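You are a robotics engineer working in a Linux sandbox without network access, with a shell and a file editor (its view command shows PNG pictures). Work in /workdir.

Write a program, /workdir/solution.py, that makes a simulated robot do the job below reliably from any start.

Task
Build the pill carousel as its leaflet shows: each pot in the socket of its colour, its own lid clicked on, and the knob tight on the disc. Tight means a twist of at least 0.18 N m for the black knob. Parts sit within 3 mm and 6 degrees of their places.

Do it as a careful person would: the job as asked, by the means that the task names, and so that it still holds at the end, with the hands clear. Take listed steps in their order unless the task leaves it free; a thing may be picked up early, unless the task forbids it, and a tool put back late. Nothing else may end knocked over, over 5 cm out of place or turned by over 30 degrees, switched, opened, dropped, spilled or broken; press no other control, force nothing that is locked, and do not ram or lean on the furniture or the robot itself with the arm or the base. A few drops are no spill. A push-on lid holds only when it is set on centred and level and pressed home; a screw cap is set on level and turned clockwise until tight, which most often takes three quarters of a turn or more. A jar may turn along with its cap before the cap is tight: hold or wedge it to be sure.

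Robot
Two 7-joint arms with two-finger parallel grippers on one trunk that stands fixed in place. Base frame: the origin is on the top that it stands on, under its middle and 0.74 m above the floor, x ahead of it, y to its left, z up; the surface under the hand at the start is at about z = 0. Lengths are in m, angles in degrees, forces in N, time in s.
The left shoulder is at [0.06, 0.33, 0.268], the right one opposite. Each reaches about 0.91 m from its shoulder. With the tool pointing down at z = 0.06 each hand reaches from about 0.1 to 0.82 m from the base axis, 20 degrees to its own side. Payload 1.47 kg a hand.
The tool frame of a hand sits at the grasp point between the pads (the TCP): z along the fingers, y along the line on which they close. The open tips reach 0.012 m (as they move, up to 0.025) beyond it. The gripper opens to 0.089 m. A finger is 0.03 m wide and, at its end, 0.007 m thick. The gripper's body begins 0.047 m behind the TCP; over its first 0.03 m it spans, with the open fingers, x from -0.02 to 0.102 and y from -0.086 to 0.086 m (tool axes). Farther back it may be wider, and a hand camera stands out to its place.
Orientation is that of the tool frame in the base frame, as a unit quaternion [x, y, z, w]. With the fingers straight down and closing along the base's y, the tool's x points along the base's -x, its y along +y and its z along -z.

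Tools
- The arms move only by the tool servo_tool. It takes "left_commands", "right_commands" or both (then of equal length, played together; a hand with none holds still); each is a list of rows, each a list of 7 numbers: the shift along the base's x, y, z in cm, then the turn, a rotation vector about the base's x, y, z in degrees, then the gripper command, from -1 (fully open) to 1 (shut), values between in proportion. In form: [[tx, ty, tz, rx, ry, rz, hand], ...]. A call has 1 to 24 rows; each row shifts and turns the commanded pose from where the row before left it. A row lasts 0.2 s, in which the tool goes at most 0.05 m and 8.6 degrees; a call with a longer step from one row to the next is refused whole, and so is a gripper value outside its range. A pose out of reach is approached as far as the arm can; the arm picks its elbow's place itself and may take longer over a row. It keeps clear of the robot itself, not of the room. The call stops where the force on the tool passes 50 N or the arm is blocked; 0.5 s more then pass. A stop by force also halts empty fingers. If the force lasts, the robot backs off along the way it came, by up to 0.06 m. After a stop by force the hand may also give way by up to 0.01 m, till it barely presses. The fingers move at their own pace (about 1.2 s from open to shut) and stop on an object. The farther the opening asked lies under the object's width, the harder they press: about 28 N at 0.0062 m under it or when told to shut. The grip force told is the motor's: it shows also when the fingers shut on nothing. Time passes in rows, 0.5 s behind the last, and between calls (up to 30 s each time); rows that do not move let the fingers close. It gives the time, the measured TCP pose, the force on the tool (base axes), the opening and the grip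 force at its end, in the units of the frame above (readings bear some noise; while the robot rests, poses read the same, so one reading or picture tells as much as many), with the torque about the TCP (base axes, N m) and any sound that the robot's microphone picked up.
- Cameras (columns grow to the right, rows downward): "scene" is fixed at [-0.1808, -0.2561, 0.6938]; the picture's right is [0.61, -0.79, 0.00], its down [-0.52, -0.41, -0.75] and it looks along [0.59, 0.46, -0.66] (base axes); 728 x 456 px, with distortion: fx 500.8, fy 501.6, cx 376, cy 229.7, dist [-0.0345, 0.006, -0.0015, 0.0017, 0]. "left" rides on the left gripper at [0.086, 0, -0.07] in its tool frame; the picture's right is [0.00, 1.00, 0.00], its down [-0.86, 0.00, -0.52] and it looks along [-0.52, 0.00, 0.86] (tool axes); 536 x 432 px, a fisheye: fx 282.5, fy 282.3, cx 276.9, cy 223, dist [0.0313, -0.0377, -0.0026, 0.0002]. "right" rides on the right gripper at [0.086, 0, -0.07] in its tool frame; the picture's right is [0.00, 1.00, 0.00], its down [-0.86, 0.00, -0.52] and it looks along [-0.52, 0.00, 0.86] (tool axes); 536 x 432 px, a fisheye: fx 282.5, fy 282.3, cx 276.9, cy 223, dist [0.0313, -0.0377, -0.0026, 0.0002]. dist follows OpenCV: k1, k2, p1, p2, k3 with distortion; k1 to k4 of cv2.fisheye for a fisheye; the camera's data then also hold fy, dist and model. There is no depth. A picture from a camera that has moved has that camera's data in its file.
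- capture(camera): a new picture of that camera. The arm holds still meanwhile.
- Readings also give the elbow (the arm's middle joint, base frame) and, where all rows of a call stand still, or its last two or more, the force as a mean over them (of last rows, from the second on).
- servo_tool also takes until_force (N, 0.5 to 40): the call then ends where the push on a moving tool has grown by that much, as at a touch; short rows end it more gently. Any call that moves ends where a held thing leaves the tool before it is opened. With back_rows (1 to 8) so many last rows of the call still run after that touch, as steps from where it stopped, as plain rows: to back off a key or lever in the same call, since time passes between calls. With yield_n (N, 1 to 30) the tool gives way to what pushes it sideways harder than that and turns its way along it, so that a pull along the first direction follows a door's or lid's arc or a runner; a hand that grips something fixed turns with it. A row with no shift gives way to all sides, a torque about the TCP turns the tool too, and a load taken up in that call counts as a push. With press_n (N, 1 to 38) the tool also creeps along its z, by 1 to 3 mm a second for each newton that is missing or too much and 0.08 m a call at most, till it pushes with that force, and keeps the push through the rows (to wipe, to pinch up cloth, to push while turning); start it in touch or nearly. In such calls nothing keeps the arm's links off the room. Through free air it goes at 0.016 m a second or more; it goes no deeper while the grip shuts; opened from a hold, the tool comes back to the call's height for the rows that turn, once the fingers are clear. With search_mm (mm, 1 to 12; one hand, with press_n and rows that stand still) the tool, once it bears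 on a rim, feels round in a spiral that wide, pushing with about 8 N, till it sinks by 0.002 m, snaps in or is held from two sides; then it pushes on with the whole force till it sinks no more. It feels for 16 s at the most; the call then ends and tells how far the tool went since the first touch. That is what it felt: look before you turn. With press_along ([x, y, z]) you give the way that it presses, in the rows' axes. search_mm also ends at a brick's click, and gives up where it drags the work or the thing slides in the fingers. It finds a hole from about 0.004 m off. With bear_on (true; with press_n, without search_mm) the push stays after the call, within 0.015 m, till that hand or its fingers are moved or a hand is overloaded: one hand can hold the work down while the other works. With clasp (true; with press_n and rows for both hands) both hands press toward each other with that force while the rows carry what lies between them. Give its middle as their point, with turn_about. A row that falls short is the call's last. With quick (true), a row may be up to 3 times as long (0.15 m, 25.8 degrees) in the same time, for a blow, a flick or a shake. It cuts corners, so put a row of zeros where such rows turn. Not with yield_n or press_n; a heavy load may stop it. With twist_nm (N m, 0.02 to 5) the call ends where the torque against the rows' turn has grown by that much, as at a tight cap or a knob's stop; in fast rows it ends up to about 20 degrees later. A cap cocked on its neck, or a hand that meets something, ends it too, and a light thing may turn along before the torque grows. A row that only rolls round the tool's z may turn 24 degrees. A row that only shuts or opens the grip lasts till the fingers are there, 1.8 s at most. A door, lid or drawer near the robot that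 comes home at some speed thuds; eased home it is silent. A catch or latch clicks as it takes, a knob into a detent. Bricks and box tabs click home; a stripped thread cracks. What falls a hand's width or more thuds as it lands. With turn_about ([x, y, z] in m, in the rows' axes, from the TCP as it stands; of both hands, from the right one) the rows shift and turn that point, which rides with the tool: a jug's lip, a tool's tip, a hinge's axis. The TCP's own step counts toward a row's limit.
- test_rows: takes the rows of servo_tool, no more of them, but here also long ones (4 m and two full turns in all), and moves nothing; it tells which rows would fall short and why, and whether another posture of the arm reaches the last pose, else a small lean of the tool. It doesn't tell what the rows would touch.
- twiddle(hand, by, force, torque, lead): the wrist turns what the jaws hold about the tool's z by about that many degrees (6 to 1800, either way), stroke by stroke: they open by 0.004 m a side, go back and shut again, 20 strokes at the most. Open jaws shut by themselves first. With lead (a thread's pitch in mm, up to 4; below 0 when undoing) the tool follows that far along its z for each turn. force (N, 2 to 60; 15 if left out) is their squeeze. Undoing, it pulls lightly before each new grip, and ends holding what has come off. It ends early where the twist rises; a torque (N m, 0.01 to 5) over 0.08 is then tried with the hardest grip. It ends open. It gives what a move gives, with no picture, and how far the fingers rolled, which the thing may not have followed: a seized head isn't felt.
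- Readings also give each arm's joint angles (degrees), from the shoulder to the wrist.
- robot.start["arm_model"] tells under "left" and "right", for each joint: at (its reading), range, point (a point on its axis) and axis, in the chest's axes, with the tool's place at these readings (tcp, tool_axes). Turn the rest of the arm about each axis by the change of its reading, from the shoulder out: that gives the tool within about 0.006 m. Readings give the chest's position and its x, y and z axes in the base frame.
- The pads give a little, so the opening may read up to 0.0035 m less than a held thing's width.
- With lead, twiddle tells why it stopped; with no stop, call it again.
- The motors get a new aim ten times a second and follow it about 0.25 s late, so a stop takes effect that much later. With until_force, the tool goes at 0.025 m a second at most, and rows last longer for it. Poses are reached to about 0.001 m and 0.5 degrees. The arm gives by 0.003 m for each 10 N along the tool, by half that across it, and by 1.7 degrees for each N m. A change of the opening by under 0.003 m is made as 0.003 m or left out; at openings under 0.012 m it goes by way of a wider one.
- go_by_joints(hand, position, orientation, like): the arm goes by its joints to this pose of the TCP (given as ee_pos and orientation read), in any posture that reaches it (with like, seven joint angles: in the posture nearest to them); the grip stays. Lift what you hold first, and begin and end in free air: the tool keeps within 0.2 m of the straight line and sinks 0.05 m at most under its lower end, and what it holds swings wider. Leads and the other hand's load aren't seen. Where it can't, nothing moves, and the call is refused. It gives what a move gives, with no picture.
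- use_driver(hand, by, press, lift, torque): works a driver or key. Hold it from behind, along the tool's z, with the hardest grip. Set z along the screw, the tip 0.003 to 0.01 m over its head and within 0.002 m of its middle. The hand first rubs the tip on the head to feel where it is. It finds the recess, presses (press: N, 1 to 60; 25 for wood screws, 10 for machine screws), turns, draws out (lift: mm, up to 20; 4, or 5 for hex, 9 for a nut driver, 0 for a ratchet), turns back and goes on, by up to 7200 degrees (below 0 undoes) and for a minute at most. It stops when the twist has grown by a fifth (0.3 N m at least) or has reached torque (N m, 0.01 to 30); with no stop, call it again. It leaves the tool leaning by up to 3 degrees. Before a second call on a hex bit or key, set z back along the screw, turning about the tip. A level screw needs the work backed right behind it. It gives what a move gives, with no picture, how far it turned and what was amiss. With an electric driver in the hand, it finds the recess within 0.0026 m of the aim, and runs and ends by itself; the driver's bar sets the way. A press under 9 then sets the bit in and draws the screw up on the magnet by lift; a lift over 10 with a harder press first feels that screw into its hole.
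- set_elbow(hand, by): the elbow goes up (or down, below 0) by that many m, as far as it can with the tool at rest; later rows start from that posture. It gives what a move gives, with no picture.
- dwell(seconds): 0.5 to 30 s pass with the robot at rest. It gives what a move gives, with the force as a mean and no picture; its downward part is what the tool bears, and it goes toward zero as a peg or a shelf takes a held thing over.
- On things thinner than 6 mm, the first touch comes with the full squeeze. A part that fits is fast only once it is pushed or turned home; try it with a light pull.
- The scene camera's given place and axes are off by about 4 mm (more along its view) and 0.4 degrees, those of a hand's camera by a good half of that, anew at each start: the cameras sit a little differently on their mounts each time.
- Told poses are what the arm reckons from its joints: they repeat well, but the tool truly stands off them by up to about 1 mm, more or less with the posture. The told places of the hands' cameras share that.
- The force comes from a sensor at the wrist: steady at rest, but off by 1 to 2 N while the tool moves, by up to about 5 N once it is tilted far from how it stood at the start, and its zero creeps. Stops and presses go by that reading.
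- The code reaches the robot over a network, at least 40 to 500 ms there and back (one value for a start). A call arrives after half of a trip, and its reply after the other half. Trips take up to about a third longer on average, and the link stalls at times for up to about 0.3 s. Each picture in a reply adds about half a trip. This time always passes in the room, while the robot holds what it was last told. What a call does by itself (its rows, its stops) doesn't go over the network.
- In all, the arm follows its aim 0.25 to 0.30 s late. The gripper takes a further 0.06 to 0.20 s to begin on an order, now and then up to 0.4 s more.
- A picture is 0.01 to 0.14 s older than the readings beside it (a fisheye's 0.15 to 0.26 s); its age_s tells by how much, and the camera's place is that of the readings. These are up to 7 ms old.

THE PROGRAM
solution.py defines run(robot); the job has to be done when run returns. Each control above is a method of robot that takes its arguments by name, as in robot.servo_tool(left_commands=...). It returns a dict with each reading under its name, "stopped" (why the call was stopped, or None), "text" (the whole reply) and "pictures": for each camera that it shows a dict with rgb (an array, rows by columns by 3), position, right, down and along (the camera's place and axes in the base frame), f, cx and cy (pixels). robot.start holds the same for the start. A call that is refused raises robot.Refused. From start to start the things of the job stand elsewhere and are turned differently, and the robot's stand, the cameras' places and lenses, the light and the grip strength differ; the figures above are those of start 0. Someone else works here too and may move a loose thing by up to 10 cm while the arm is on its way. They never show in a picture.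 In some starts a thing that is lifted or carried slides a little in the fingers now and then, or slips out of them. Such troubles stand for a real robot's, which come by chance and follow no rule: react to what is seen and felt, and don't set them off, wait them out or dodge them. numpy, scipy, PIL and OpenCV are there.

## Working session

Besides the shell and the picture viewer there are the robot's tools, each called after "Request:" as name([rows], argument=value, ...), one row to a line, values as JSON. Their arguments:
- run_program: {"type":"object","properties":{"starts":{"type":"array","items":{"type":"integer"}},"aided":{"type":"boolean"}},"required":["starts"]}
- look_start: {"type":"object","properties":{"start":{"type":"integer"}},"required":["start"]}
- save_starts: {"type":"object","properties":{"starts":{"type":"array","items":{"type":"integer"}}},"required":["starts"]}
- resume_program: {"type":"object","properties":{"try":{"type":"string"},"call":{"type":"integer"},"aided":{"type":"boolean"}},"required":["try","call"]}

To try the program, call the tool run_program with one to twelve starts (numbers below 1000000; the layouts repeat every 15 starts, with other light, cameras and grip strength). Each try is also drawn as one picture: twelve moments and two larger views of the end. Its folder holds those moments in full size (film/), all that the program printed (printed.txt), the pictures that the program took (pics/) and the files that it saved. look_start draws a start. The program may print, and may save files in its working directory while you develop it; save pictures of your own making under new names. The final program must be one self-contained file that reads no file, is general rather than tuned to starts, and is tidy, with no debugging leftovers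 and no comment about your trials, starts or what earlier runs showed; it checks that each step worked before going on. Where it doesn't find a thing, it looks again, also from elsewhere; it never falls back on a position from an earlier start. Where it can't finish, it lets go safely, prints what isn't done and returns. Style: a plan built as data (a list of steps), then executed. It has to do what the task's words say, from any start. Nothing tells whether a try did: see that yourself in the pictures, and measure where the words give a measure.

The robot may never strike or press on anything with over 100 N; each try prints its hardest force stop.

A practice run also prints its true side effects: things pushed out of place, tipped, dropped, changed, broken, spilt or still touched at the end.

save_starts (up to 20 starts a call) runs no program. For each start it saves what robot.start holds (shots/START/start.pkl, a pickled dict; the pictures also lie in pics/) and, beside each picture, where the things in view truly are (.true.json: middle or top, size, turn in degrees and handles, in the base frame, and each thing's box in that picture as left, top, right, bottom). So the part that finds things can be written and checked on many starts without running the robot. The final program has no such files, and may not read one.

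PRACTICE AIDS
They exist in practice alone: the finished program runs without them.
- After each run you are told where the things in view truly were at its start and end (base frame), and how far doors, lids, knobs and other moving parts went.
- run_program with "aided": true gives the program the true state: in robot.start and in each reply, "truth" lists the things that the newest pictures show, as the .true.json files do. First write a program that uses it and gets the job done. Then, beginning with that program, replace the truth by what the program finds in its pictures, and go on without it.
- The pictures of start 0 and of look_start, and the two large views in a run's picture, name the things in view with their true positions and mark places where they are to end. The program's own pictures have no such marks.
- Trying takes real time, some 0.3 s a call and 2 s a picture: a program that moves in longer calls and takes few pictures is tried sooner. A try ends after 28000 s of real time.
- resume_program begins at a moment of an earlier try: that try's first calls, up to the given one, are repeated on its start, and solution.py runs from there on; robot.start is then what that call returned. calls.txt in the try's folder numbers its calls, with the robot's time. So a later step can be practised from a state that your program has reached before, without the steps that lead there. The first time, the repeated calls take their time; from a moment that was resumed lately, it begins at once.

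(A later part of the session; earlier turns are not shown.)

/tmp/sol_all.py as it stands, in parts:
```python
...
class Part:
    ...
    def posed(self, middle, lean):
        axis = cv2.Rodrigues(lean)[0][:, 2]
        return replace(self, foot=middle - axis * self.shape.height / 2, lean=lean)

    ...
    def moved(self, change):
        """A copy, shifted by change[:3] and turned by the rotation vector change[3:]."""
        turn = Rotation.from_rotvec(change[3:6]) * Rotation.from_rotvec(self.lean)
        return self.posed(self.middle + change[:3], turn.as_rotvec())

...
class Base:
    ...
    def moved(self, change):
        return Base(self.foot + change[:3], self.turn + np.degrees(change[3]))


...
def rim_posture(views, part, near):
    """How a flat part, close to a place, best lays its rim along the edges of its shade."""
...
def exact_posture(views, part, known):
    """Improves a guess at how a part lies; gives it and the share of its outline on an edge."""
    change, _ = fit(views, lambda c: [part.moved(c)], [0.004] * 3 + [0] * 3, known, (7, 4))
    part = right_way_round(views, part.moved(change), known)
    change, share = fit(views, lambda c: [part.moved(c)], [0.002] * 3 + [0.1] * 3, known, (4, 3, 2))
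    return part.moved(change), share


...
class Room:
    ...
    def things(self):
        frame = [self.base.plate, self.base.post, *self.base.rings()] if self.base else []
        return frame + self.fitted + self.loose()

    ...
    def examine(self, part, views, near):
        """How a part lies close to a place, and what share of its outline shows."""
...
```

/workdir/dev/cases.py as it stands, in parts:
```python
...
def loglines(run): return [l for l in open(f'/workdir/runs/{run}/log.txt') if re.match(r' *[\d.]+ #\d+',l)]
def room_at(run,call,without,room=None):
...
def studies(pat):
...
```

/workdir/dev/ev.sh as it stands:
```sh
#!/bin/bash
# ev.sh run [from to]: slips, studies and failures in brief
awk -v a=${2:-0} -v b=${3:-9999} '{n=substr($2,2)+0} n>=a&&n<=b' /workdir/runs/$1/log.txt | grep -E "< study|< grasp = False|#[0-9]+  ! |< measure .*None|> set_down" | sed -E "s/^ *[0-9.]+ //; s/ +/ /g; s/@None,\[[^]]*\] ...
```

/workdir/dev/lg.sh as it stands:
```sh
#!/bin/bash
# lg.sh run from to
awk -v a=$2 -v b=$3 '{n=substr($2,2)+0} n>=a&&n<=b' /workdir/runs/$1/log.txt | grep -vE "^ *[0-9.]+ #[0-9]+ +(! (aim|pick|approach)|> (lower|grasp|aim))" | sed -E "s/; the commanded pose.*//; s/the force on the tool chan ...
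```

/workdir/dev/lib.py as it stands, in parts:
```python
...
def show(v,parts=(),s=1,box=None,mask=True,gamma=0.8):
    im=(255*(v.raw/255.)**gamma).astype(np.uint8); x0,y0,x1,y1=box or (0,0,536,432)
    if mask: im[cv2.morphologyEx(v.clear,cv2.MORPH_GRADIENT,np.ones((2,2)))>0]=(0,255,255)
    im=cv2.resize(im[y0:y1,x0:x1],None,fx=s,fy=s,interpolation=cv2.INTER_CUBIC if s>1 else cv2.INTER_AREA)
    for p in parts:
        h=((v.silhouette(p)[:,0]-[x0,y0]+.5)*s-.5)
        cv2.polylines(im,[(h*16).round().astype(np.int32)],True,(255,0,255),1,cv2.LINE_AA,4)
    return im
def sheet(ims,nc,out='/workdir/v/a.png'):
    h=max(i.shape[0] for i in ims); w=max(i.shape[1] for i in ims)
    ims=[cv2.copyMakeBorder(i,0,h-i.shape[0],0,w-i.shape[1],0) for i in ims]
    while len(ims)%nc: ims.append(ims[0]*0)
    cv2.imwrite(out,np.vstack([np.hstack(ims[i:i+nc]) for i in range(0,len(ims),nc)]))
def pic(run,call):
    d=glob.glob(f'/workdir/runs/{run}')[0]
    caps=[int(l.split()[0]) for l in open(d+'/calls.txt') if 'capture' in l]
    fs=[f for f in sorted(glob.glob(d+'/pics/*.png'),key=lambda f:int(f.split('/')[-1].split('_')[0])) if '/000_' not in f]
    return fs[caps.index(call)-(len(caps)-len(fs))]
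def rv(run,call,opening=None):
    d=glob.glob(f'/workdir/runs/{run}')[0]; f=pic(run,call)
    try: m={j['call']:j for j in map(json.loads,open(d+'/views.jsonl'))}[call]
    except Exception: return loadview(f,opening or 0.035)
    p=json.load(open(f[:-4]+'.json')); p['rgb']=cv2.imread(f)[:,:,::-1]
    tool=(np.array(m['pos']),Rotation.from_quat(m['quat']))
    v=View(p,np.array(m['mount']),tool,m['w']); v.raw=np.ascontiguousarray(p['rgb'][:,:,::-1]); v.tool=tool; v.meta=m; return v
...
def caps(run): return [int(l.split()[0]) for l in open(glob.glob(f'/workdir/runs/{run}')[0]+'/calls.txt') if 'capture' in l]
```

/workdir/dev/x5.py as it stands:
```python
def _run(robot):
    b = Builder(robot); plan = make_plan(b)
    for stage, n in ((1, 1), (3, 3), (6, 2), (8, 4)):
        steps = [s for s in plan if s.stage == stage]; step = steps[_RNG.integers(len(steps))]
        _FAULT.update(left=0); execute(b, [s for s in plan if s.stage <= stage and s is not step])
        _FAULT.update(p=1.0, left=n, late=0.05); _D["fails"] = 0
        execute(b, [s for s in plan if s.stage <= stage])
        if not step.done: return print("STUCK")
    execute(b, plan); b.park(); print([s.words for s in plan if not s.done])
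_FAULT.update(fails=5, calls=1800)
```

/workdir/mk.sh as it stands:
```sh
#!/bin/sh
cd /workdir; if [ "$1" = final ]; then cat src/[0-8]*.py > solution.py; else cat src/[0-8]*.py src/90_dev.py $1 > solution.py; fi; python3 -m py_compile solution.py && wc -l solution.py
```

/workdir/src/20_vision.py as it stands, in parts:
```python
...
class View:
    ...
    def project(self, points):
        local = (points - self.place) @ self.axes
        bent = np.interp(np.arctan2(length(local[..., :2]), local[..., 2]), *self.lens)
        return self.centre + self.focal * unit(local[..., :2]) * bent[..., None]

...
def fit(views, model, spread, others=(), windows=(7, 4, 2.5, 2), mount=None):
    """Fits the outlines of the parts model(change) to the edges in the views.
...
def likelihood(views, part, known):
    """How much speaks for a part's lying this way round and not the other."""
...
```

```bash
cd /workdir/dev; cat > a_tmp.py <<'EOF'
from cases import *
run='024_start33'
for _,call,name,place,ok,cs in studies(run):
    if call not in (978,): continue
    room,part,t=room_at(run,call,name); V=[rv(run,c) for c in cs]; print(cs,[pic(run,c)[-14:] for c in cs])
    for v in V: print(v.told[0]-v.tool[0]-v.tool[1].apply([.086,0,-.07]))
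    for lean in (np.zeros(3),np.array([np.pi,0,0])):
        g=part.posed(np.array([.29,.3702,.0057]),lean)
        print(fit(V,lambda c:[g.moved(c)],[0.004]*3+[0]*3,room.things(),(7,4)), likelihood(V,g,room.things()))
        print(fit(V,lambda c:[g.moved(c)],[0.002]*3+[0.1]*3,room.things(),(4,3,2)))
    sheet([show(v,[g],3,(int(c[0])-60,int(c[1])-55,int(c[0])+60,int(c[1])+55)) for v in V for c in [v.project(g.middle)]],3)
EOF
python3 a_tmp.py; diff ../src_v2/20_vision.py ../src/20_vision.py | head -80
```

```text
[971, 974, 977] ['/1035_left.png', '/1038_left.png', '/1041_left.png']
[0. 0. 0.]
[0. 0. 0.]
[0. 0. 0.]
(array([-0.0002,  0.0007,  0.0016,  0.    ,  0.    ,  0.    ]), np.float64(0.4101123595505618)) 0.0
(array([-0.0002,  0.0007,  0.0008, -0.13  , -0.0204,  0.0026]), np.float64(0.519774011299435))
(array([-0.0001,  0.0007,  0.0009,  0.    ,  0.    ,  0.    ]), np.float64(0.42696629213483145)) -0.044387942475805416
(array([-0.0002,  0.0006,  0.0006, -0.1146,  0.0064, -0.0052]), np.float64(0.4858757062146893))
152c152
<     for level in (0.13, 0.22, 0.33, 0.45):
---
>     for level in (0.13, 0.22, 0.33, 0.45, 0.58):
189c189,190
<     light = cv2.GaussianBlur(sample(view.light, pixels), (0, 0), 1.0)
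---
>     light = view.light + 2.0 * view.saturation * (part.foot[2] > 0.0)  # or from lids, by its grey
>     light = cv2.GaussianBlur(sample(light, pixels), (0, 0), 1.0)
206,217c207,217
<     if postures[0].kind in ("disc", "plate"):
<         seen = [rounds(view, postures[0]) for view in views]
<     else:
<         seen = [[match(view, blob, posture) for blob in blobs(view, postures[0].colour, known)
<                  for posture in postures] for view in views]
<     seen = [[(part, overlap ** 16) for part, overlap in found if overlap > least_overlap]
<             for found in seen]
<     ranked = []
<     for part, own in itertools.chain(*seen):
<         votes = [max([vote for other, vote in found if other.lean is part.lean
<                       and length(other.foot - part.foot) < 0.01], default=0.0) for found in seen]
<         ranked.append((part, 0.8 * sum(votes) + 0.2 * own))
---
>     flat, ranked = postures[0].kind in ("disc", "plate"), []
>     patches = [[] if flat else list(blobs(view, postures[0].colour, known)) for view in views]
>     for posture in postures:
>         seen = [rounds(view, posture) if flat else [match(view, blob, posture) for blob in found]
>                 for view, found in zip(views, patches)]
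>         seen = [[(part, overlap ** 16) for part, overlap in found if overlap > least_overlap]
>                 for found in seen]
>         for part, own in itertools.chain(*seen):
>             votes = [max([vote for other, vote in found if length(other.foot - part.foot) < 0.01],
>                          default=0.0) for found in seen]
>             ranked.append((part, 0.8 * sum(votes) + 0.2 * own))
225,227c225,226
< def posture(views, part, near, known):
<     """How a part lies, in whatever way, close to a place: so that it covers the most of its
<     colour in front of the known things.  Gives it and the share of its outline on an edge."""
---
> def rough_posture(views, part, near, known):
>     """How a part, close to a place, covers the most of its colour in front of known things."""
238c237,238
<         around = cv2.GaussianBlur(tint.reshape(56, 56), (0, 0), 9.0).ravel()
---
>         around = cv2.GaussianBlur(tint.reshape(56, 56), (0, 0),
>                                   30.0 * part.shape.radius / steps[-1]).ravel()
252,259c252,286
<     fits = []
<     for body in (part.posed(best[:3], np.r_[best[3:], 0.0]), part.posed(near, np.zeros(3))):
<         body = body.moved(fit(views, lambda c: [body.moved(c)], [0.004] * 3 + [0] * 3, known, (7, 4))[0])
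<         ends_up = [body.posed(body.middle, lean_to(sign * body.axes[:, 2])) for sign in (1, -1)]
<         body = max(ends_up, key=lambda way: likelihood(views, way, known))
<         change, share = fit(views, lambda c: [body.moved(c)], [0.002] * 3 + [0.1] * 3, known, (4, 3, 2))
<         fits.append((body.moved(change), share))
<     return max(fits, key=lambda pair: pair[1])
---
>     return part.posed(best[:3], np.r_[best[3:], 0.0])
> 
> 
> def rim_posture(views, part, near):
>     """How a flat part, close to a place, best lays its rim along the edges of its shade."""
>     rim = np.r_[part.shape.radius * compass(np.arange(0.0, 360.0, 12.0)).T, np.zeros((1, 30))]
>     slopes = [np.dstack(np.gradient(cv2.GaussianBlur(view.tint(part.colour), (0, 0), 1.5))[::-1])
>               for view in views]
>     slopes = [slope * (view.clear / (length(slope) + 0.01))[..., None]
>               for view, slope in zip(views, slopes)]
>     chance, extent = np.random.default_rng(0), np.array([0.06, 0.06, 0.04, 0.7, 0.7])
>     guesses = np.r_[near[:2], 0.04, 0.0, 0.0] + extent * chance.uniform(-1.0, 1.0, (40000, 5))
>     for blur in (5.0, 3.5, 2.5, 1.5, 1.0):
>         axes = Rotation.from_rotvec(np.insert(guesses[:, 3:], 2, 0.0, axis=1)).as_matrix()
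>         points, worth = guesses[:, None, :3] + (axes @ rim).transpose(0, 2, 1), 0.0
>         for view, slope in zip(views, slopes):
>             pixels = view.project(points)
>             inward = unit(pixels.mean(1, keepdims=True) - pixels)
>             worth += (sample(cv2.GaussianBlur(slope, (0, 0), blur), pixels) * inward).sum((1, 2))
>         best = guesses[np.argsort(-worth * (points[..., 2].min(1) > -0.006))[:200]]
>         guesses = np.repeat(best, 40, axis=0) + 0.014 * blur * chance.normal(0.0, extent, (8000, 5))
>     return part.posed(best[0, :3], np.r_[best[0, 3:], 0.0])
> 
> 
```

```bash
cd /workdir; ./mk.sh; cd dev; (timeout 550 python3 mock.py 2 0.03 0.9 | tail -3 | cut -c1-400 &) ; timeout 550 python3 mock.py 3 0.03 0.9 | tail -3 | cut -c1-400; sleep 5; cd ..; ./mk.sh dev/x5.py
```

```text
2053 solution.py
#1157 set knob on stud: SLIP; The carousel is built.
sim 1232 s, real 106 s, cpu 105, calls 1231
[('black knob', array([-0.   ,  0.   , -0.008]))]
#1158 set knob on stud: SLIP; The carousel is built.
sim 1266 s, real 112 s, cpu 111, calls 1265
[('black knob', array([ 0.   , -0.   , -0.008]))]
2063 solution.py
```

Request:
run_program(starts=[74,75,77,80,78,83], aided=true)

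```text
start 74: the program ran to its end; ended at 2253 s after 1660 calls; force stops 0; side effects: none; picture: runs/027_start74/film.png
truly, at the start (base frame, m): carousel base middle [0.387, 0.234, 0.041], turned -92.0 degrees; red pill pot middle [0.199, 0.294, 0.018], turned 88.0 degrees; orange pill pot middle [0.243, 0.489, 0.018], turned 153.0 degrees; yellow pill pot middle [0.322, 0.614, 0.018], turned 95.0 degrees; green pill pot middle [0.486, 0.402, 0.018], turned 90.0 degrees; teal pill pot middle [0.272, 0.42, 0.018], turned -6.0 degrees; blue pill pot middle [0.178, 0.405, 0.018], turned -30.0 degrees; purple pill pot middle [0.352, 0.413, 0.018], turned 152.0 degrees; grey locking disc middle [0.429, 0.569, 0.009], turned -74.0 degrees; red pot lid middle [0.362, 0.07, 0.006], turned 41.0 degrees; orange pot lid middle [0.27, 0.075, 0.006], turned 147.0 degrees; yellow pot lid middle [0.347, -0.062, 0.006], turned -154.0 degrees; green pot lid middle [0.112, 0.217, 0.006], turned -153.0 degrees; teal pot lid middle [0.452, 0.001, 0.006], turned -113.0 degrees; blue pot lid middle [0.125, -0.06, 0.006], turned 29.0 degrees; purple pot lid middle [0.418, -0.112, 0.006], turned -3.0 degrees
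truly, at the end (base frame, m): carousel base middle [0.387, 0.234, 0.041], turned -91.0 degrees; red pill pot middle [0.452, 0.233, 0.03], turned 81.0 degrees; orange pill pot middle [0.427, 0.181, 0.03], turned 52.0 degrees; yellow pill pot middle [0.37, 0.17, 0.03], turned 19.0 degrees; green pill pot middle [0.327, 0.207, 0.03], turned 41.0 degrees; teal pill pot middle [0.328, 0.264, 0.03], turned -42.0 degrees; blue pill pot middle [0.373, 0.299, 0.03], turned -129.0 degrees; purple pill pot middle [0.428, 0.285, 0.03], turned 126.0 degrees; grey locking disc middle [0.327, 0.359, 0.02], turned -106.0 degrees; red pot lid middle [0.452, 0.233, 0.045], turned 67.0 degrees; orange pot lid middle [0.427, 0.181, 0.045], turned 175.0 degrees; yellow pot lid middle [0.37, 0.17, 0.045], turned 142.0 degrees; green pot lid middle [0.327, 0.207, 0.045], turned -24.0 degrees; teal pot lid middle [0.328, 0.264, 0.045], turned -102.0 degrees; blue pot lid middle [0.373, 0.299, 0.045], turned 104.0 degrees; purple pot lid middle [0.428, 0.285, 0.045], turned 131.0 degrees
#113 put purple pot in its : SLIP; #183 put red pot in its soc: SLIP; #253 put orange pot in its : fake; #523 click green lid on: fake; #550 click green lid on: fake; #577 click green lid on: fake; #642 put disc on post: fake; #667 put disc on post: fake; #872 recover: the grey disc is nowhere to be seen; #1088 put disc on post: the grey disc is nowhere to be seen; #1251 put disc on post: the grey disc is nowhere to be seen; #1372 put disc on post: the grey disc is nowhere to be seen; #1541 put disc on post: the grey disc is nowhere to be seen; #1660 put disc on post: the grey disc is nowhere to be seen; too many failures
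sim 2253 s, real 1619 s, cpu 188, calls 1660

start 75: the program ran to its end; ended at 1570 s after 888 calls; force stops 0; side effects: none; picture: runs/027_start75/film.png
truly, at the start (base frame, m): carousel base middle [0.406, 0.255, 0.041], turned 82.0 degrees; red pill pot middle [0.188, 0.334, 0.018], turned -114.0 degrees; orange pill pot middle [0.422, 0.445, 0.018], turned 86.0 degrees; yellow pill pot middle [0.271, 0.365, 0.018], turned -147.0 degrees; green pill pot middle [0.198, 0.423, 0.018], turned -140.0 degrees; teal pill pot middle [0.335, 0.493, 0.018], turned 120.0 degrees; blue pill pot middle [0.49, 0.5, 0.018], turned -59.0 degrees; purple pill pot middle [0.571, 0.524, 0.018], turned 34.0 degrees; grey locking disc middle [0.16, 0.563, 0.009], turned 144.0 degrees; red pot lid middle [0.226, 0.249, 0.006], turned 178.0 degrees; orange pot lid middle [0.083, 0.081, 0.006], turned 9.0 degrees; yellow pot lid middle [0.375, -0.072, 0.006], turned 97.0 degrees; green pot lid middle [0.533, -0.015, 0.006], turned -33.0 degrees; teal pot lid middle [0.272, 0.075, 0.006], turned 152.0 degrees; blue pot lid middle [0.194, 0.003, 0.006], turned -93.0 degrees; purple pot lid middle [0.4, 0.1, 0.006], turned -20.0 degrees
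truly, at the end (base frame, m): carousel base middle [0.406, 0.255, 0.041], turned 82.0 degrees; red pill pot middle [0.34, 0.265, 0.03], turned -132.0 degrees; orange pill pot middle [0.372, 0.312, 0.03], turned 65.0 degrees; teal pill pot middle [0.46, 0.219, 0.03], turned 73.0 degrees; blue pill pot middle [0.411, 0.189, 0.03], turned -99.0 degrees; purple pill pot middle [0.357, 0.21, 0.03], turned 52.0 degrees; grey locking disc middle [0.406, 0.256, 0.061], turned 167.0 degrees; red pot lid middle [0.34, 0.265, 0.045], turned -124.0 degrees; orange pot lid middle [0.372, 0.312, 0.045], turned -15.0 degrees; yellow pot lid middle [0.429, 0.317, 0.045], turned 134.0 degrees; green pot lid middle [0.468, 0.275, 0.045], turned 40.0 degrees; teal pot lid middle [0.46, 0.219, 0.045], turned -176.0 degrees; blue pot lid middle [0.411, 0.189, 0.045], turned -47.0 degrees; purple pot lid middle [0.357, 0.21, 0.045], turned 8.0 degrees; black knob middle [0.406, 0.255, 0.081], turned 166.0 degrees; nebuliser compressor middle [0.34, -0.229, 0.046], turned -98.0 degrees
#181 put yellow pot in its : fake; #312 click teal lid on: SLIP; #444 click yellow lid on: fake; #471 click yellow lid on: fake; #498 click yellow lid on: fake; #556 put disc on post: fake; #583 put disc on post: fake; #660 set knob on stud: fake; #700 set knob on stud: fake; #773 set knob on stud: SLIP; #808 set knob on stud: fake; #835 set knob on stud: fake; []
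sim 1570 s, real 1155 s, cpu 68, calls 888

start 77: the program ran to its end; ended at 1437 s after 1078 calls; force stops 0; side effects: none; picture: runs/027_start77/film.png
truly, at the start (base frame, m): carousel base middle [0.232, 0.333, 0.041], turned -75.0 degrees; red pill pot middle [0.106, 0.495, 0.018], turned 8.0 degrees; orange pill pot middle [0.173, 0.509, 0.018], turned 103.0 degrees; yellow pill pot middle [0.297, 0.515, 0.018], turned -159.0 degrees; green pill pot middle [0.02, 0.416, 0.018], turned 125.0 degrees; teal pill pot middle [0.0, 0.57, 0.018], turned 74.0 degrees; blue pill pot middle [0.035, 0.206, 0.018], turned -164.0 degrees; purple pill pot middle [0.272, 0.583, 0.018], turned 50.0 degrees; grey locking disc middle [0.137, 0.607, 0.009], turned -176.0 degrees; red pot lid middle [0.406, 0.028, 0.006], turned 28.0 degrees; orange pot lid middle [0.15, 0.074, 0.006], turned 176.0 degrees; yellow pot lid middle [0.315, 0.054, 0.006], turned 172.0 degrees; green pot lid middle [0.162, 0.16, 0.006], turned -120.0 degrees; teal pot lid middle [0.426, 0.144, 0.006], turned -46.0 degrees; blue pot lid middle [0.352, 0.152, 0.006], turned -56.0 degrees; purple pot lid middle [0.146, -0.045, 0.006], turned 35.0 degrees
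truly, at the end (base frame, m): carousel base middle [0.272, 0.333, 0.041], turned -70.0 degrees; red pill pot middle [0.334, 0.355, 0.03], turned -73.0 degrees; orange pill pot middle [0.328, 0.299, 0.03], turned 99.0 degrees; yellow pill pot middle [0.28, 0.267, 0.03], turned 30.0 degrees; green pill pot middle [0.226, 0.286, 0.03], turned -146.0 degrees; teal pill pot middle [0.206, 0.34, 0.03], turned 108.0 degrees; blue pill pot middle [0.237, 0.388, 0.03], turned 94.0 degrees; purple pill pot middle [0.294, 0.395, 0.03], turned 17.0 degrees; grey locking disc middle [0.364, 0.301, 0.046], turned 116.0 degrees; red pot lid middle [0.334, 0.355, 0.045], turned 127.0 degrees; orange pot lid middle [0.328, 0.299, 0.045], turned -89.0 degrees; yellow pot lid middle [0.28, 0.267, 0.045], turned -173.0 degrees; green pot lid middle [0.226, 0.286, 0.045], turned -117.0 degrees; teal pot lid middle [0.206, 0.34, 0.045], turned 23.0 degrees; blue pot lid middle [0.237, 0.388, 0.045], turned 57.0 degrees; purple pot lid middle [0.294, 0.395, 0.045], turned -163.0 degrees
#267 put orange pot in its : fake; #513 click orange lid on: fake; #540 click orange lid on: fake; #576 click orange lid on: fake; #690 turn base as it stood: the base does not turn back; #701 put disc on post: fake; #726 put disc on post: fake; #798 put disc on post: no hand gets at the grey disc; #854 put disc on post: no hand gets at the grey disc; #910 put disc on post: no hand gets at the grey disc; #966 put disc on post: no hand gets at the grey disc; #1022 put disc on post: no hand gets at the grey disc; #1078 put disc on post: no hand gets at the grey disc; too many failures
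sim 1436 s, real 1042 s, cpu 66, calls 1078

start 80: the program ran to its end; ended at 1396 s after 881 calls; force stops 0; side effects: none; picture: runs/027_start80/film.png
truly, at the start (base frame, m): carousel base middle [0.35, 0.24, 0.041], turned -99.0 degrees; red pill pot middle [0.44, 0.612, 0.018], turned -73.0 degrees; orange pill pot middle [0.455, 0.458, 0.018], turned -155.0 degrees; yellow pill pot middle [0.207, 0.113, 0.018], turned -17.0 degrees; green pill pot middle [0.533, 0.589, 0.018], turned -140.0 degrees; teal pill pot middle [0.292, 0.486, 0.018], turned -112.0 degrees; blue pill pot middle [0.427, 0.546, 0.018], turned 81.0 degrees; purple pill pot middle [0.39, 0.401, 0.018], turned 117.0 degrees; grey locking disc middle [0.316, 0.6, 0.009], turned -65.0 degrees; red pot lid middle [0.18, 0.335, 0.006], turned -4.0 degrees; orange pot lid middle [0.274, -0.041, 0.006], turned 23.0 degrees; yellow pot lid middle [0.341, -0.046, 0.006], turned -14.0 degrees; green pot lid middle [0.176, 0.228, 0.006], turned -59.0 degrees; teal pot lid middle [0.504, -0.005, 0.006], turned 158.0 degrees; blue pot lid middle [0.112, 0.057, 0.006], turned 109.0 degrees; purple pot lid middle [0.417, 0.043, 0.006], turned -98.0 degrees
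truly, at the end (base frame, m): carousel base middle [0.347, 0.24, 0.041], turned -100.0 degrees; orange pill pot middle [0.379, 0.183, 0.03], turned 116.0 degrees; yellow pill pot middle [0.322, 0.179, 0.03], turned 11.0 degrees; green pill pot middle [0.284, 0.222, 0.03], turned -119.0 degrees; teal pill pot middle [0.294, 0.278, 0.03], turned -159.0 degrees; grey locking disc middle [0.347, 0.24, 0.061], turned 170.0 degrees; red pot lid middle [0.413, 0.229, 0.045], turned -23.0 degrees; orange pot lid middle [0.379, 0.183, 0.045], turned 13.0 degrees; yellow pot lid middle [0.322, 0.179, 0.045], turned -51.0 degrees; green pot lid middle [0.284, 0.222, 0.045], turned 1.0 degrees; teal pot lid middle [0.294, 0.278, 0.045], turned -178.0 degrees; blue pot lid middle [0.344, 0.306, 0.045], turned 95.0 degrees; purple pot lid middle [0.397, 0.284, 0.045], turned -136.0 degrees; black knob middle [0.347, 0.24, 0.08], turned -156.0 degrees; nebuliser leaflet middle [0.523, -0.294, 0.133], turned -99.0 degrees; nebuliser compressor middle [0.303, -0.219, 0.046], turned -99.0 degrees
#398 click purple lid on: fake; #449 click purple lid on: fake; #476 click purple lid on: fake; #543 put disc on post: fake; #568 put disc on post: fake; #625 set knob on stud: fake; #652 set knob on stud: fake; #677 set knob on stud: fake; #728 set knob on stud: fake; []
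sim 1396 s, real 1077 s, cpu 77, calls 881

start 78: the program ran to its end; ended at 1256 s after 804 calls; force stops 0; side effects: none; picture: runs/027_start78/film.png
truly, at the start (base frame, m): carousel base middle [0.407, 0.186, 0.041], turned -104.0 degrees; red pill pot middle [0.49, 0.512, 0.018], turned -74.0 degrees; orange pill pot middle [0.543, 0.412, 0.018], turned -19.0 degrees; yellow pill pot middle [0.525, 0.326, 0.018], turned 142.0 degrees; green pill pot middle [0.58, 0.508, 0.018], turned -44.0 degrees; teal pill pot middle [0.244, 0.409, 0.018], turned 114.0 degrees; blue pill pot middle [0.395, 0.414, 0.018], turned 46.0 degrees; purple pill pot middle [0.249, 0.275, 0.018], turned -170.0 degrees; grey locking disc middle [0.294, 0.571, 0.009], turned -62.0 degrees; red pot lid middle [0.146, 0.033, 0.006], turned 173.0 degrees; orange pot lid middle [0.423, -0.131, 0.006], turned -71.0 degrees; yellow pot lid middle [0.314, -0.051, 0.006], turned 163.0 degrees; green pot lid middle [0.417, -0.019, 0.006], turned 125.0 degrees; teal pot lid middle [0.33, 0.027, 0.006], turned 45.0 degrees; blue pot lid middle [0.171, 0.246, 0.006], turned 61.0 degrees; purple pot lid middle [0.21, 0.003, 0.006], turned 41.0 degrees
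truly, at the end (base frame, m): carousel base middle [0.407, 0.186, 0.041], turned -104.0 degrees; orange pill pot middle [0.433, 0.126, 0.03], turned -104.0 degrees; yellow pill pot middle [0.376, 0.127, 0.03], turned -25.0 degrees; green pill pot middle [0.342, 0.173, 0.03], turned -86.0 degrees; teal pill pot middle [0.356, 0.229, 0.03], turned 73.0 degrees; grey locking disc middle [0.407, 0.187, 0.061], turned -121.0 degrees; red pot lid middle [0.47, 0.17, 0.045], turned -134.0 degrees; orange pot lid middle [0.433, 0.126, 0.045], turned 28.0 degrees; yellow pot lid middle [0.376, 0.127, 0.045], turned -173.0 degrees; green pot lid middle [0.342, 0.173, 0.045], turned 155.0 degrees; teal pot lid middle [0.356, 0.229, 0.045], turned 74.0 degrees; blue pot lid middle [0.408, 0.252, 0.045], turned 146.0 degrees; purple pot lid middle [0.459, 0.226, 0.045], turned 92.0 degrees; black knob middle [0.407, 0.186, 0.08], turned -77.0 degrees; nebuliser leaflet middle [0.53, -0.364, 0.133], turned -103.0 degrees; nebuliser compressor middle [0.316, -0.272, 0.046], turned -103.0 degrees
#193 put green pot in its s: fake; #448 click orange lid on: fake; #514 put disc on post: fake; #541 put disc on post: fake; #592 set knob on stud: fake; #619 set knob on stud: fake; #712 set knob on stud: fake; #737 set knob on stud: fake; []
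sim 1256 s, real 987 s, cpu 59, calls 804

start 83: the program ran to its end; ended at 1344 s after 893 calls; force stops 0; side effects: none; picture: runs/027_start83/film.png
truly, at the start (base frame, m): carousel base middle [0.384, 0.185, 0.041], turned -100.0 degrees; red pill pot middle [0.17, 0.401, 0.018], turned -92.0 degrees; orange pill pot middle [0.397, 0.355, 0.018], turned 154.0 degrees; yellow pill pot middle [0.227, 0.385, 0.018], turned 166.0 degrees; green pill pot middle [0.506, 0.39, 0.018], turned 59.0 degrees; teal pill pot middle [0.55, 0.513, 0.018], turned -8.0 degrees; blue pill pot middle [0.203, 0.262, 0.018], turned -16.0 degrees; purple pill pot middle [0.456, 0.56, 0.018], turned -174.0 degrees; grey locking disc middle [0.273, 0.563, 0.009], turned 30.0 degrees; red pot lid middle [0.428, -0.002, 0.006], turned 8.0 degrees; orange pot lid middle [0.202, 0.123, 0.006], turned 82.0 degrees; yellow pot lid middle [0.337, -0.029, 0.006], turned -167.0 degrees; green pot lid middle [0.342, -0.106, 0.006], turned 86.0 degrees; teal pot lid middle [0.184, -0.11, 0.006], turned -90.0 degrees; blue pot lid middle [0.491, -0.066, 0.006], turned 175.0 degrees; purple pot lid middle [0.168, 0.026, 0.006], turned 122.0 degrees
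truly, at the end (base frame, m): carousel base middle [0.383, 0.185, 0.041], turned -99.0 degrees; orange pill pot middle [0.416, 0.127, 0.03], turned 60.0 degrees; yellow pill pot middle [0.358, 0.123, 0.03], turned -21.0 degrees; green pill pot middle [0.319, 0.166, 0.03], turned 36.0 degrees; teal pill pot middle [0.329, 0.223, 0.03], turned -81.0 degrees; grey locking disc middle [0.383, 0.184, 0.061], turned -22.0 degrees; red pot lid middle [0.448, 0.174, 0.045], turned 58.0 degrees; orange pot lid middle [0.416, 0.127, 0.045], turned 80.0 degrees; yellow pot lid middle [0.358, 0.123, 0.045], turned -149.0 degrees; green pot lid middle [0.319, 0.166, 0.045], turned 141.0 degrees; teal pot lid middle [0.329, 0.223, 0.045], turned -38.0 degrees; blue pot lid middle [0.378, 0.251, 0.045], turned -52.0 degrees; purple pot lid middle [0.432, 0.229, 0.045], turned -152.0 degrees; black knob middle [0.383, 0.185, 0.08], turned 72.0 degrees; nebuliser compressor middle [0.346, -0.276, 0.046], turned -100.0 degrees; nebuliser leaflet middle [0.565, -0.353, 0.133], turned -100.0 degrees
#194 put yellow pot in its : fake; #462 click orange lid on: fake; #489 click orange lid on: fake; #516 click orange lid on: fake; #575 put disc on post: fake; #602 put disc on post: fake; #653 set knob on stud: fake; #678 set knob on stud: fake; #721 set knob on stud: fake; #769 set knob on stud: fake; []
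sim 1344 s, real 1034 s, cpu 80, calls 893
```

```bash
cd /workdir/dev; ./ev.sh 027_start74 660 900 | cut -c1-1500; echo; ./ev.sh 027_start77 720 860 | cut -c1-1200; echo; grep -E "> move_base|< measure_base" ../runs/027_start77/log.txt | awk '{n=substr($2,2)+0} n>620&&n<705' | cut -c1-120
```

```text
#667 ! seat FAKE SLIP|#684 study grey disc = False TRUE ([0.327,0.359,0.02],13)|#693 study grey disc = False TRUE ([0.327,0.359,0.02],13)|#702 study grey disc = False TRUE ([0.327,0.359,0.02],13)|#736 study grey disc = False TRUE ([0.327,0.359,0.02],13)|#745 study grey disc = False TRUE ([0.327,0.359,0.02],13)|#772 study grey disc = False TRUE ([0.327,0.359,0.02],13)|#781 study grey disc = False TRUE ([0.327,0.359,0.02],13)|#793 study grey disc = False TRUE ([0.327,0.359,0.02],13)|#872 ! recover the grey disc is nowhere to be seen')|#885 study grey disc = False TRUE ([0.327,0.359,0.02],13)|#894 study grey disc = False TRUE ([0.327,0.359,0.02],13)

#726 ! seat FAKE SLIP|#741 study grey disc = True [0.3591 0.301 0.0418] tilt 49 az -6 TRUE ([0.364,0.301,0.046],48)|#798 ! seat NoGrip('no hand gets at the grey disc')|#854 ! seat NoGrip('no hand gets at the grey disc')

1081.9 #628     < measure_base list = True [0.2751 0.3334] 57.31
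1111.0 #648   < measure_base list = True [0.2745 0.3335] 57.12
1111.0 #648  > move_base [0. 0. 0.],-41.9781
1114.0 #651    < measure_base list = True [0.2745 0.333 ] 57.14
1136.0 #662    < measure_base list = True [0.2735 0.3324] 33.81
1136.0 #662  > move_base [0. 0. 0.],-18.6446
1140.1 #665    < measure_base list = True [0.2736 0.3323] 33.84
1159.8 #676    < measure_base list = True [0.2719 0.3331] 26.53
1159.8 #676  > move_base [0. 0. 0.],-11.3387
1165.6 #679    < measure_base list = True [0.2724 0.3329] 27.09
1186.0 #690    < measure_base list = True [0.272  0.3328] 20.01
```

```bash
cd /workdir/dev; ./lg.sh 027_start77 652 661 170 | grep -v fit; for r in 027_start77 026_start72 025_start47 025_start51 025_start57 020_start17; do echo $r; grep -E "> move_base|< measure_base" ../runs/$r/log.txt | grep -A2 "move_base" | grep -v '^--' | sed -E 's/^ *[0-9.]+ //; s/ +/ /g; s/< measure_base list = True//' | paste - - - | cut -c1-150; done; ./lg.sh 027_start74 667 702 150 | grep -E "study|approach|capture|search"
```

```text
1118.7 #653 . servo 14 [0.2748,0.3323,0.1217] F [0.5,-0.2,0.2] Tz -0.04 w 0.034 0.1 ez 0.4961 
1118.7 #653 < approach [0.2745 0.333 0.0635 6.7906 0. ] [(0,-8.6)] [0.802 0.215 0.064 5.989 0. ] J[ 10 -50 -13 174 -12 56 15]
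1122.7 #654 . servo 16 {uf: 6.0} [0.2739,0.3332,0.0637] F [0.3,-0.4,0.2] Tz -0.03 w 0.034 0.0 ez 0.533 
1124.4 #655 . servo 1 [0.2739,0.3336,0.0638] F [0.1,1.9,0.3] Tz -0.01 w 0.0181 21.1 ez 0.533 
1124.4 #655 < grasp = True 
1127.4 #656 . servo 11 [0.2735,0.3329,0.0647] F [-7.5,1.1,3.5] Tz -0.13 w 0.0181 21.0 ez 0.5269 
1129.7 #657 . servo 1 [0.2737,0.3329,0.0647] F [0.2,-0.3,0.2] Tz -0.03 w 0.0337 0.1 ez 0.5269 
1131.5 #658 . servo 5 [0.274,0.3328,0.1234] F [0.3,-0.5,0.1] Tz -0.03 w 0.0337 0.0 ez 0.4869 
1131.5 #658 > look_at_base 
1134.2 #660 . servo 7 [0.2897,0.3331,0.1496] F [0.2,-0.5,0.1] Tz -0.04 w 0.0337 0.2 ez 0.497 
1134.2 #660 < approach [0.29 0.3332 0.15 0.8015 1. ] [(0,0.3)] [0.802 0.23 0.15 0. 1. ] J[ 11 -50 -12 169 -11 60 9]
1136.0 #661 . servo 1 [0.2896,0.3331,0.1495] F [0.1,-0.4,0.3] Tz -0.03 w 0.0888 0.1 ez 0.497 
027_start77
#112 > move_base [ 0.0426 -0.0109 0. ],0.0000	#116  [0.232 0.3326] 14.84	#127  [0.2747 0.3216] 14.79
#149 > move_base [0.0012 0.0093 0. ],-125.0000	#153  [0.2744 0.3216] 14.79	#164  [0.2758 0.3304] -107.96
#242 > move_base [0. 0. 0.],60.0000	#246  [0.2755 0.3311] -107.49	#257  [0.2755 0.3308] -49.26
#418 > move_base [0. 0. 0.],105.0000	#422  [0.2748 0.3306] -49.39	#433  [0.2738 0.3299] 346.49
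#433 > move_base [0.0009 0.0033 0. ],70.0000	#436  [0.2737 0.3297] 346.47	#447  [0.2733 0.333 ] 38.19
#468 > move_base [0.0013 0.0006 0. ],20.0000	#472  [0.2736 0.3329] 38.17	#483  [0.2747 0.3333] 57.12
#648 > move_base [0. 0. 0.],-41.9781	#651  [0.2745 0.333 ] 57.14	#662  [0.2735 0.3324] 33.81
#662 > move_base [0. 0. 0.],-18.6446	#665  [0.2736 0.3323] 33.84	#676  [0.2719 0.3331] 26.53
#676 > move_base [0. 0. 0.],-11.3387	#679  [0.2724 0.3329] 27.09	#690  [0.272 0.3328] 20.01
026_start72
#169 > move_base [ 0.0313 -0.0309 0. ],0.0000	#173  [0.2935 0.2703] 6.71	#185  [0.3242 0.2402] 6.55
025_start47
#116 > move_base [0.044 0.0001 0. ],0.0000	#120  [0.2305 0.3316] 14.22	#131  [0.2743 0.332 ] 14.26
#153 > move_base [ 0.0002 -0. 0. ],-120.0000	#157  [0.2744 0.3321] 14.19	#168  [0.2737 0.3331] -104.71
#380 > move_base [ 0.0008 -0.0006 0. ],-105.0000	#384  [0.2738 0.3332] -104.58	#396  [0.2737 0.3343] 233.36
#397 > move_base [ 0.0008 -0.0015 0. ],-85.0000	#400  [0.2737 0.334 ] 233.44	#411  [0.2743 0.3324] 150.18
#464 > move_base [0. 0. 0.],-135.8211	#467  [0.2742 0.3323] 150.13	#478  [0.2743 0.3325] 12.70
025_start51
#115 > move_base [ 0.0434 -0.0073 0. ],0.0000	#119  [0.2353 0.346 ] 9.30	#133  [0.2778 0.3382] 9.45
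#133 > move_base [ 0.0004 -0.0019 0. ],100.0000	#136  [0.2777 0.3379] 9.41	#147  [0.2774 0.3354] 108.19
#281 > move_base [0.0018 0.0114 0. ],0.0000	#284  [0.2789 0.3349] 108.05	#295  [0.2804 0.3464] 108.24
#295 > move_base [0.0002 0.0021 0. ],55.0000	#298  [0.2803 0.3461] 108.22	#310  [0.2803 0.3476] 162.12
#512 > move_base [0.0001 0.0011 0. ],105.0000	#516  [0.2799 0.3484] 162.12	#527  [0.2784 0.3489] 261.96
#579 > move_base [0. 0. 0.],107.1398	#582  [0.2787 0.3487] 262.01	#594  [0.2766 0.3462] 296.61
#595 > move_base [0. 0. 0.],72.5390	#598  [0.276 0.3462] 296.61	#609  [0.2748 0.3467] 368.23
025_start57
#186 > move_base [ 0.0315 -0.0307 0. ],0.0000	#190  [0.2944 0.27 ] 7.00	#201  [0.3257 0.2391] 7.00
020_start17
#102 > move_base [ 0.0426 -0.011 0. ],0.0000	#106  [0.2303 0.3325] 14.38	#117  [0.2728 0.3212] 14.30
#139 > move_base [0.0014 0.0095 0. ],-125.0000	#143  [0.2726 0.3211] 14.25	#154  [0.2736 0.3307] -105.22
#369 > move_base [0.0004 0.0016 0. ],-105.0000	#373  [0.2734 0.3305] -105.20	#384  [0.2729 0.3316] -204.30
#435 > move_base [0. 0. 0.],-141.3466	#438  [0.2728 0.3318] -203.80	#449  [0.2725 0.3322] -342.02
1031.1 #671 > search grey disc@None,[0.2862 0.2861 0.1247]
1033.8 #673 < approach [ 0.2824 0.2664 0.22 74.0492 8. ] [(0,0.5)] [-15.951 0.231 0.22 90. 8. ] J[ 16 -51 7 158 -3 73 95]
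1035.5 #675 . capture TRUTH blue pill pot [0.373,0.299,0.03] 0 ; grey locking disc [0.327,0.359,0.02] 13 ; blue pot lid [0.373,0.299,0.045] 0 
1038.4 #677 < approach [ 0.3417 0.3341 0.14 90.8284 0. ] [(0,0.1)] [ 0.828 0.282 0.14 90. 0. ] J[ 4 -32 -5 161 -3 51 93]
1038.4 #678 . capture 
1042.0 #680 < approach [ 0.3212 0.3472 0.14 18.766 0. ] [(0,0.6)] [ 3.766 0.262 0.14 15. 0. ] J[ 17 -39 -22 164 -17 54 28]
1042.0 #681 . capture 
1046.2 #683 < approach [ 0.3383 0.3739 0.14 -81.0302 0. ] [(0,0.8)] [ 8.97 0.282 0.14 -90. 0. ] J[ 36 -43 -46 159 -35 59 -62]
1046.2 #684 . capture 
1046.2 #684 < study grey disc@None,[0.34 0.354 0.0022] = False TRUE ([0.327,0.359,0.02],13,'')
1050.1 #686 < approach [ 0.4256 0.2837 0.14 -97.2216 0. ] [(0,0.1)] [ -7.222 0.369 0.14 -90. 0. ] J[ 61 -20 -54 145 -21 49 -74]
1050.1 #687 . capture 
1053.8 #689 < approach [ 0.4039 0.2726 0.14 -24.4821 0. ] [(0,0.6)] [ -9.482 0.349 0.14 -15. 0. ] J[ 46 -20 -37 149 -16 48 -3]
1053.8 #690 . capture 
1058.1 #692 < approach [ 0.4184 0.2443 0.14 76.5562 0. ] [(0,0.9)] [-13.444 0.369 0.14 90. 0. ] J[ 33 -13 -20 146 -6 47 94]
1058.1 #693 . capture 
1058.1 #693 < study grey disc@None,[0.422 0.264 0.0022] = False TRUE ([0.327,0.359,0.02],13,'')
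1062.1 #695 < approach [ 0.2824 0.2664 0.14 74.0492 0. ] [(0,0.1)] [-15.951 0.231 0.14 90. 0. ] J[ 31 -47 -16 169 -14 58 101]
1062.1 #696 . capture 
1065.9 #698 < approach [ 0.2858 0.2862 0.14 -10.9904 0. ] [(0,0.7)] [-10.99 0.23 0.14 -0. 0. ] J[ 45 -55 -35 168 -32 65 26]
1065.9 #699 . capture 
1069.8 #701 < approach [ 0.29 0.3057 0.14 -96.0299 0. ] [(0,0.8)] [ -6.03 0.231 0.14 -90. 0. ] J[ 58 -69 -51 165 -48 78 -50]
1069.8 #702 . capture 
1069.8 #702 < study grey disc@None,[0.2862 0.2861 0.02 ] = False TRUE ([0.327,0.359,0.02],13,'')
```

```bash
cd /workdir/dev; cat > a_tmp.py <<'EOF'
from cases import *
A=[]
for run,call,place in (('027_start74',684,[.34,.354,.0022]),('027_start77',741,None)):
    L=loglines(run); l=[l for l in L if f'#{call} ' in l and '< study' in l][0]; place=np.array([float(x) for x in l.split(',[')[1].split(']')[0].split()])
    cs=[c for c in caps(run) if c<=call][-3:]; V=[rv(run,c) for c in cs]; assert all(hasattr(v,'meta') for v in V)
    room,part,t=room_at(run,call,'grey disc')
    rough=rim_posture(V,part,place); seen,share=room.examine(part,V,place)
    print(t,place,rough.middle,rough.tilt,seen.middle,seen.tilt,share,[round(exact_posture(V,rough,room.things())[1],2)])
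    for v in V:
        c=v.project(np.array(t[0])).astype(int); x0,y0=np.clip(c-[130,120],0,[276,192]); A.append(show(v,[seen],1.4,(x0,y0,x0+260,y0+240)))
sheet(A,3)
EOF
python3 a_tmp.py
```

```text
[[0.327, 0.359, 0.02], 13, ''] [0.34   0.354  0.0022] [0.3318 0.3619 0.0228] 13.600864558844952 [0.3295 0.3583 0.0147] 12.335487858208968 0.563953488372093 [np.float64(0.56)]
[[0.364, 0.301, 0.046], 48, ''] [0.366  0.302  0.0022] [0.3596 0.3005 0.0425] 47.45121373738777 [0.3591 0.301  0.0418] 48.828130307564436 0.9136490250696379 [np.float64(0.91)]
```

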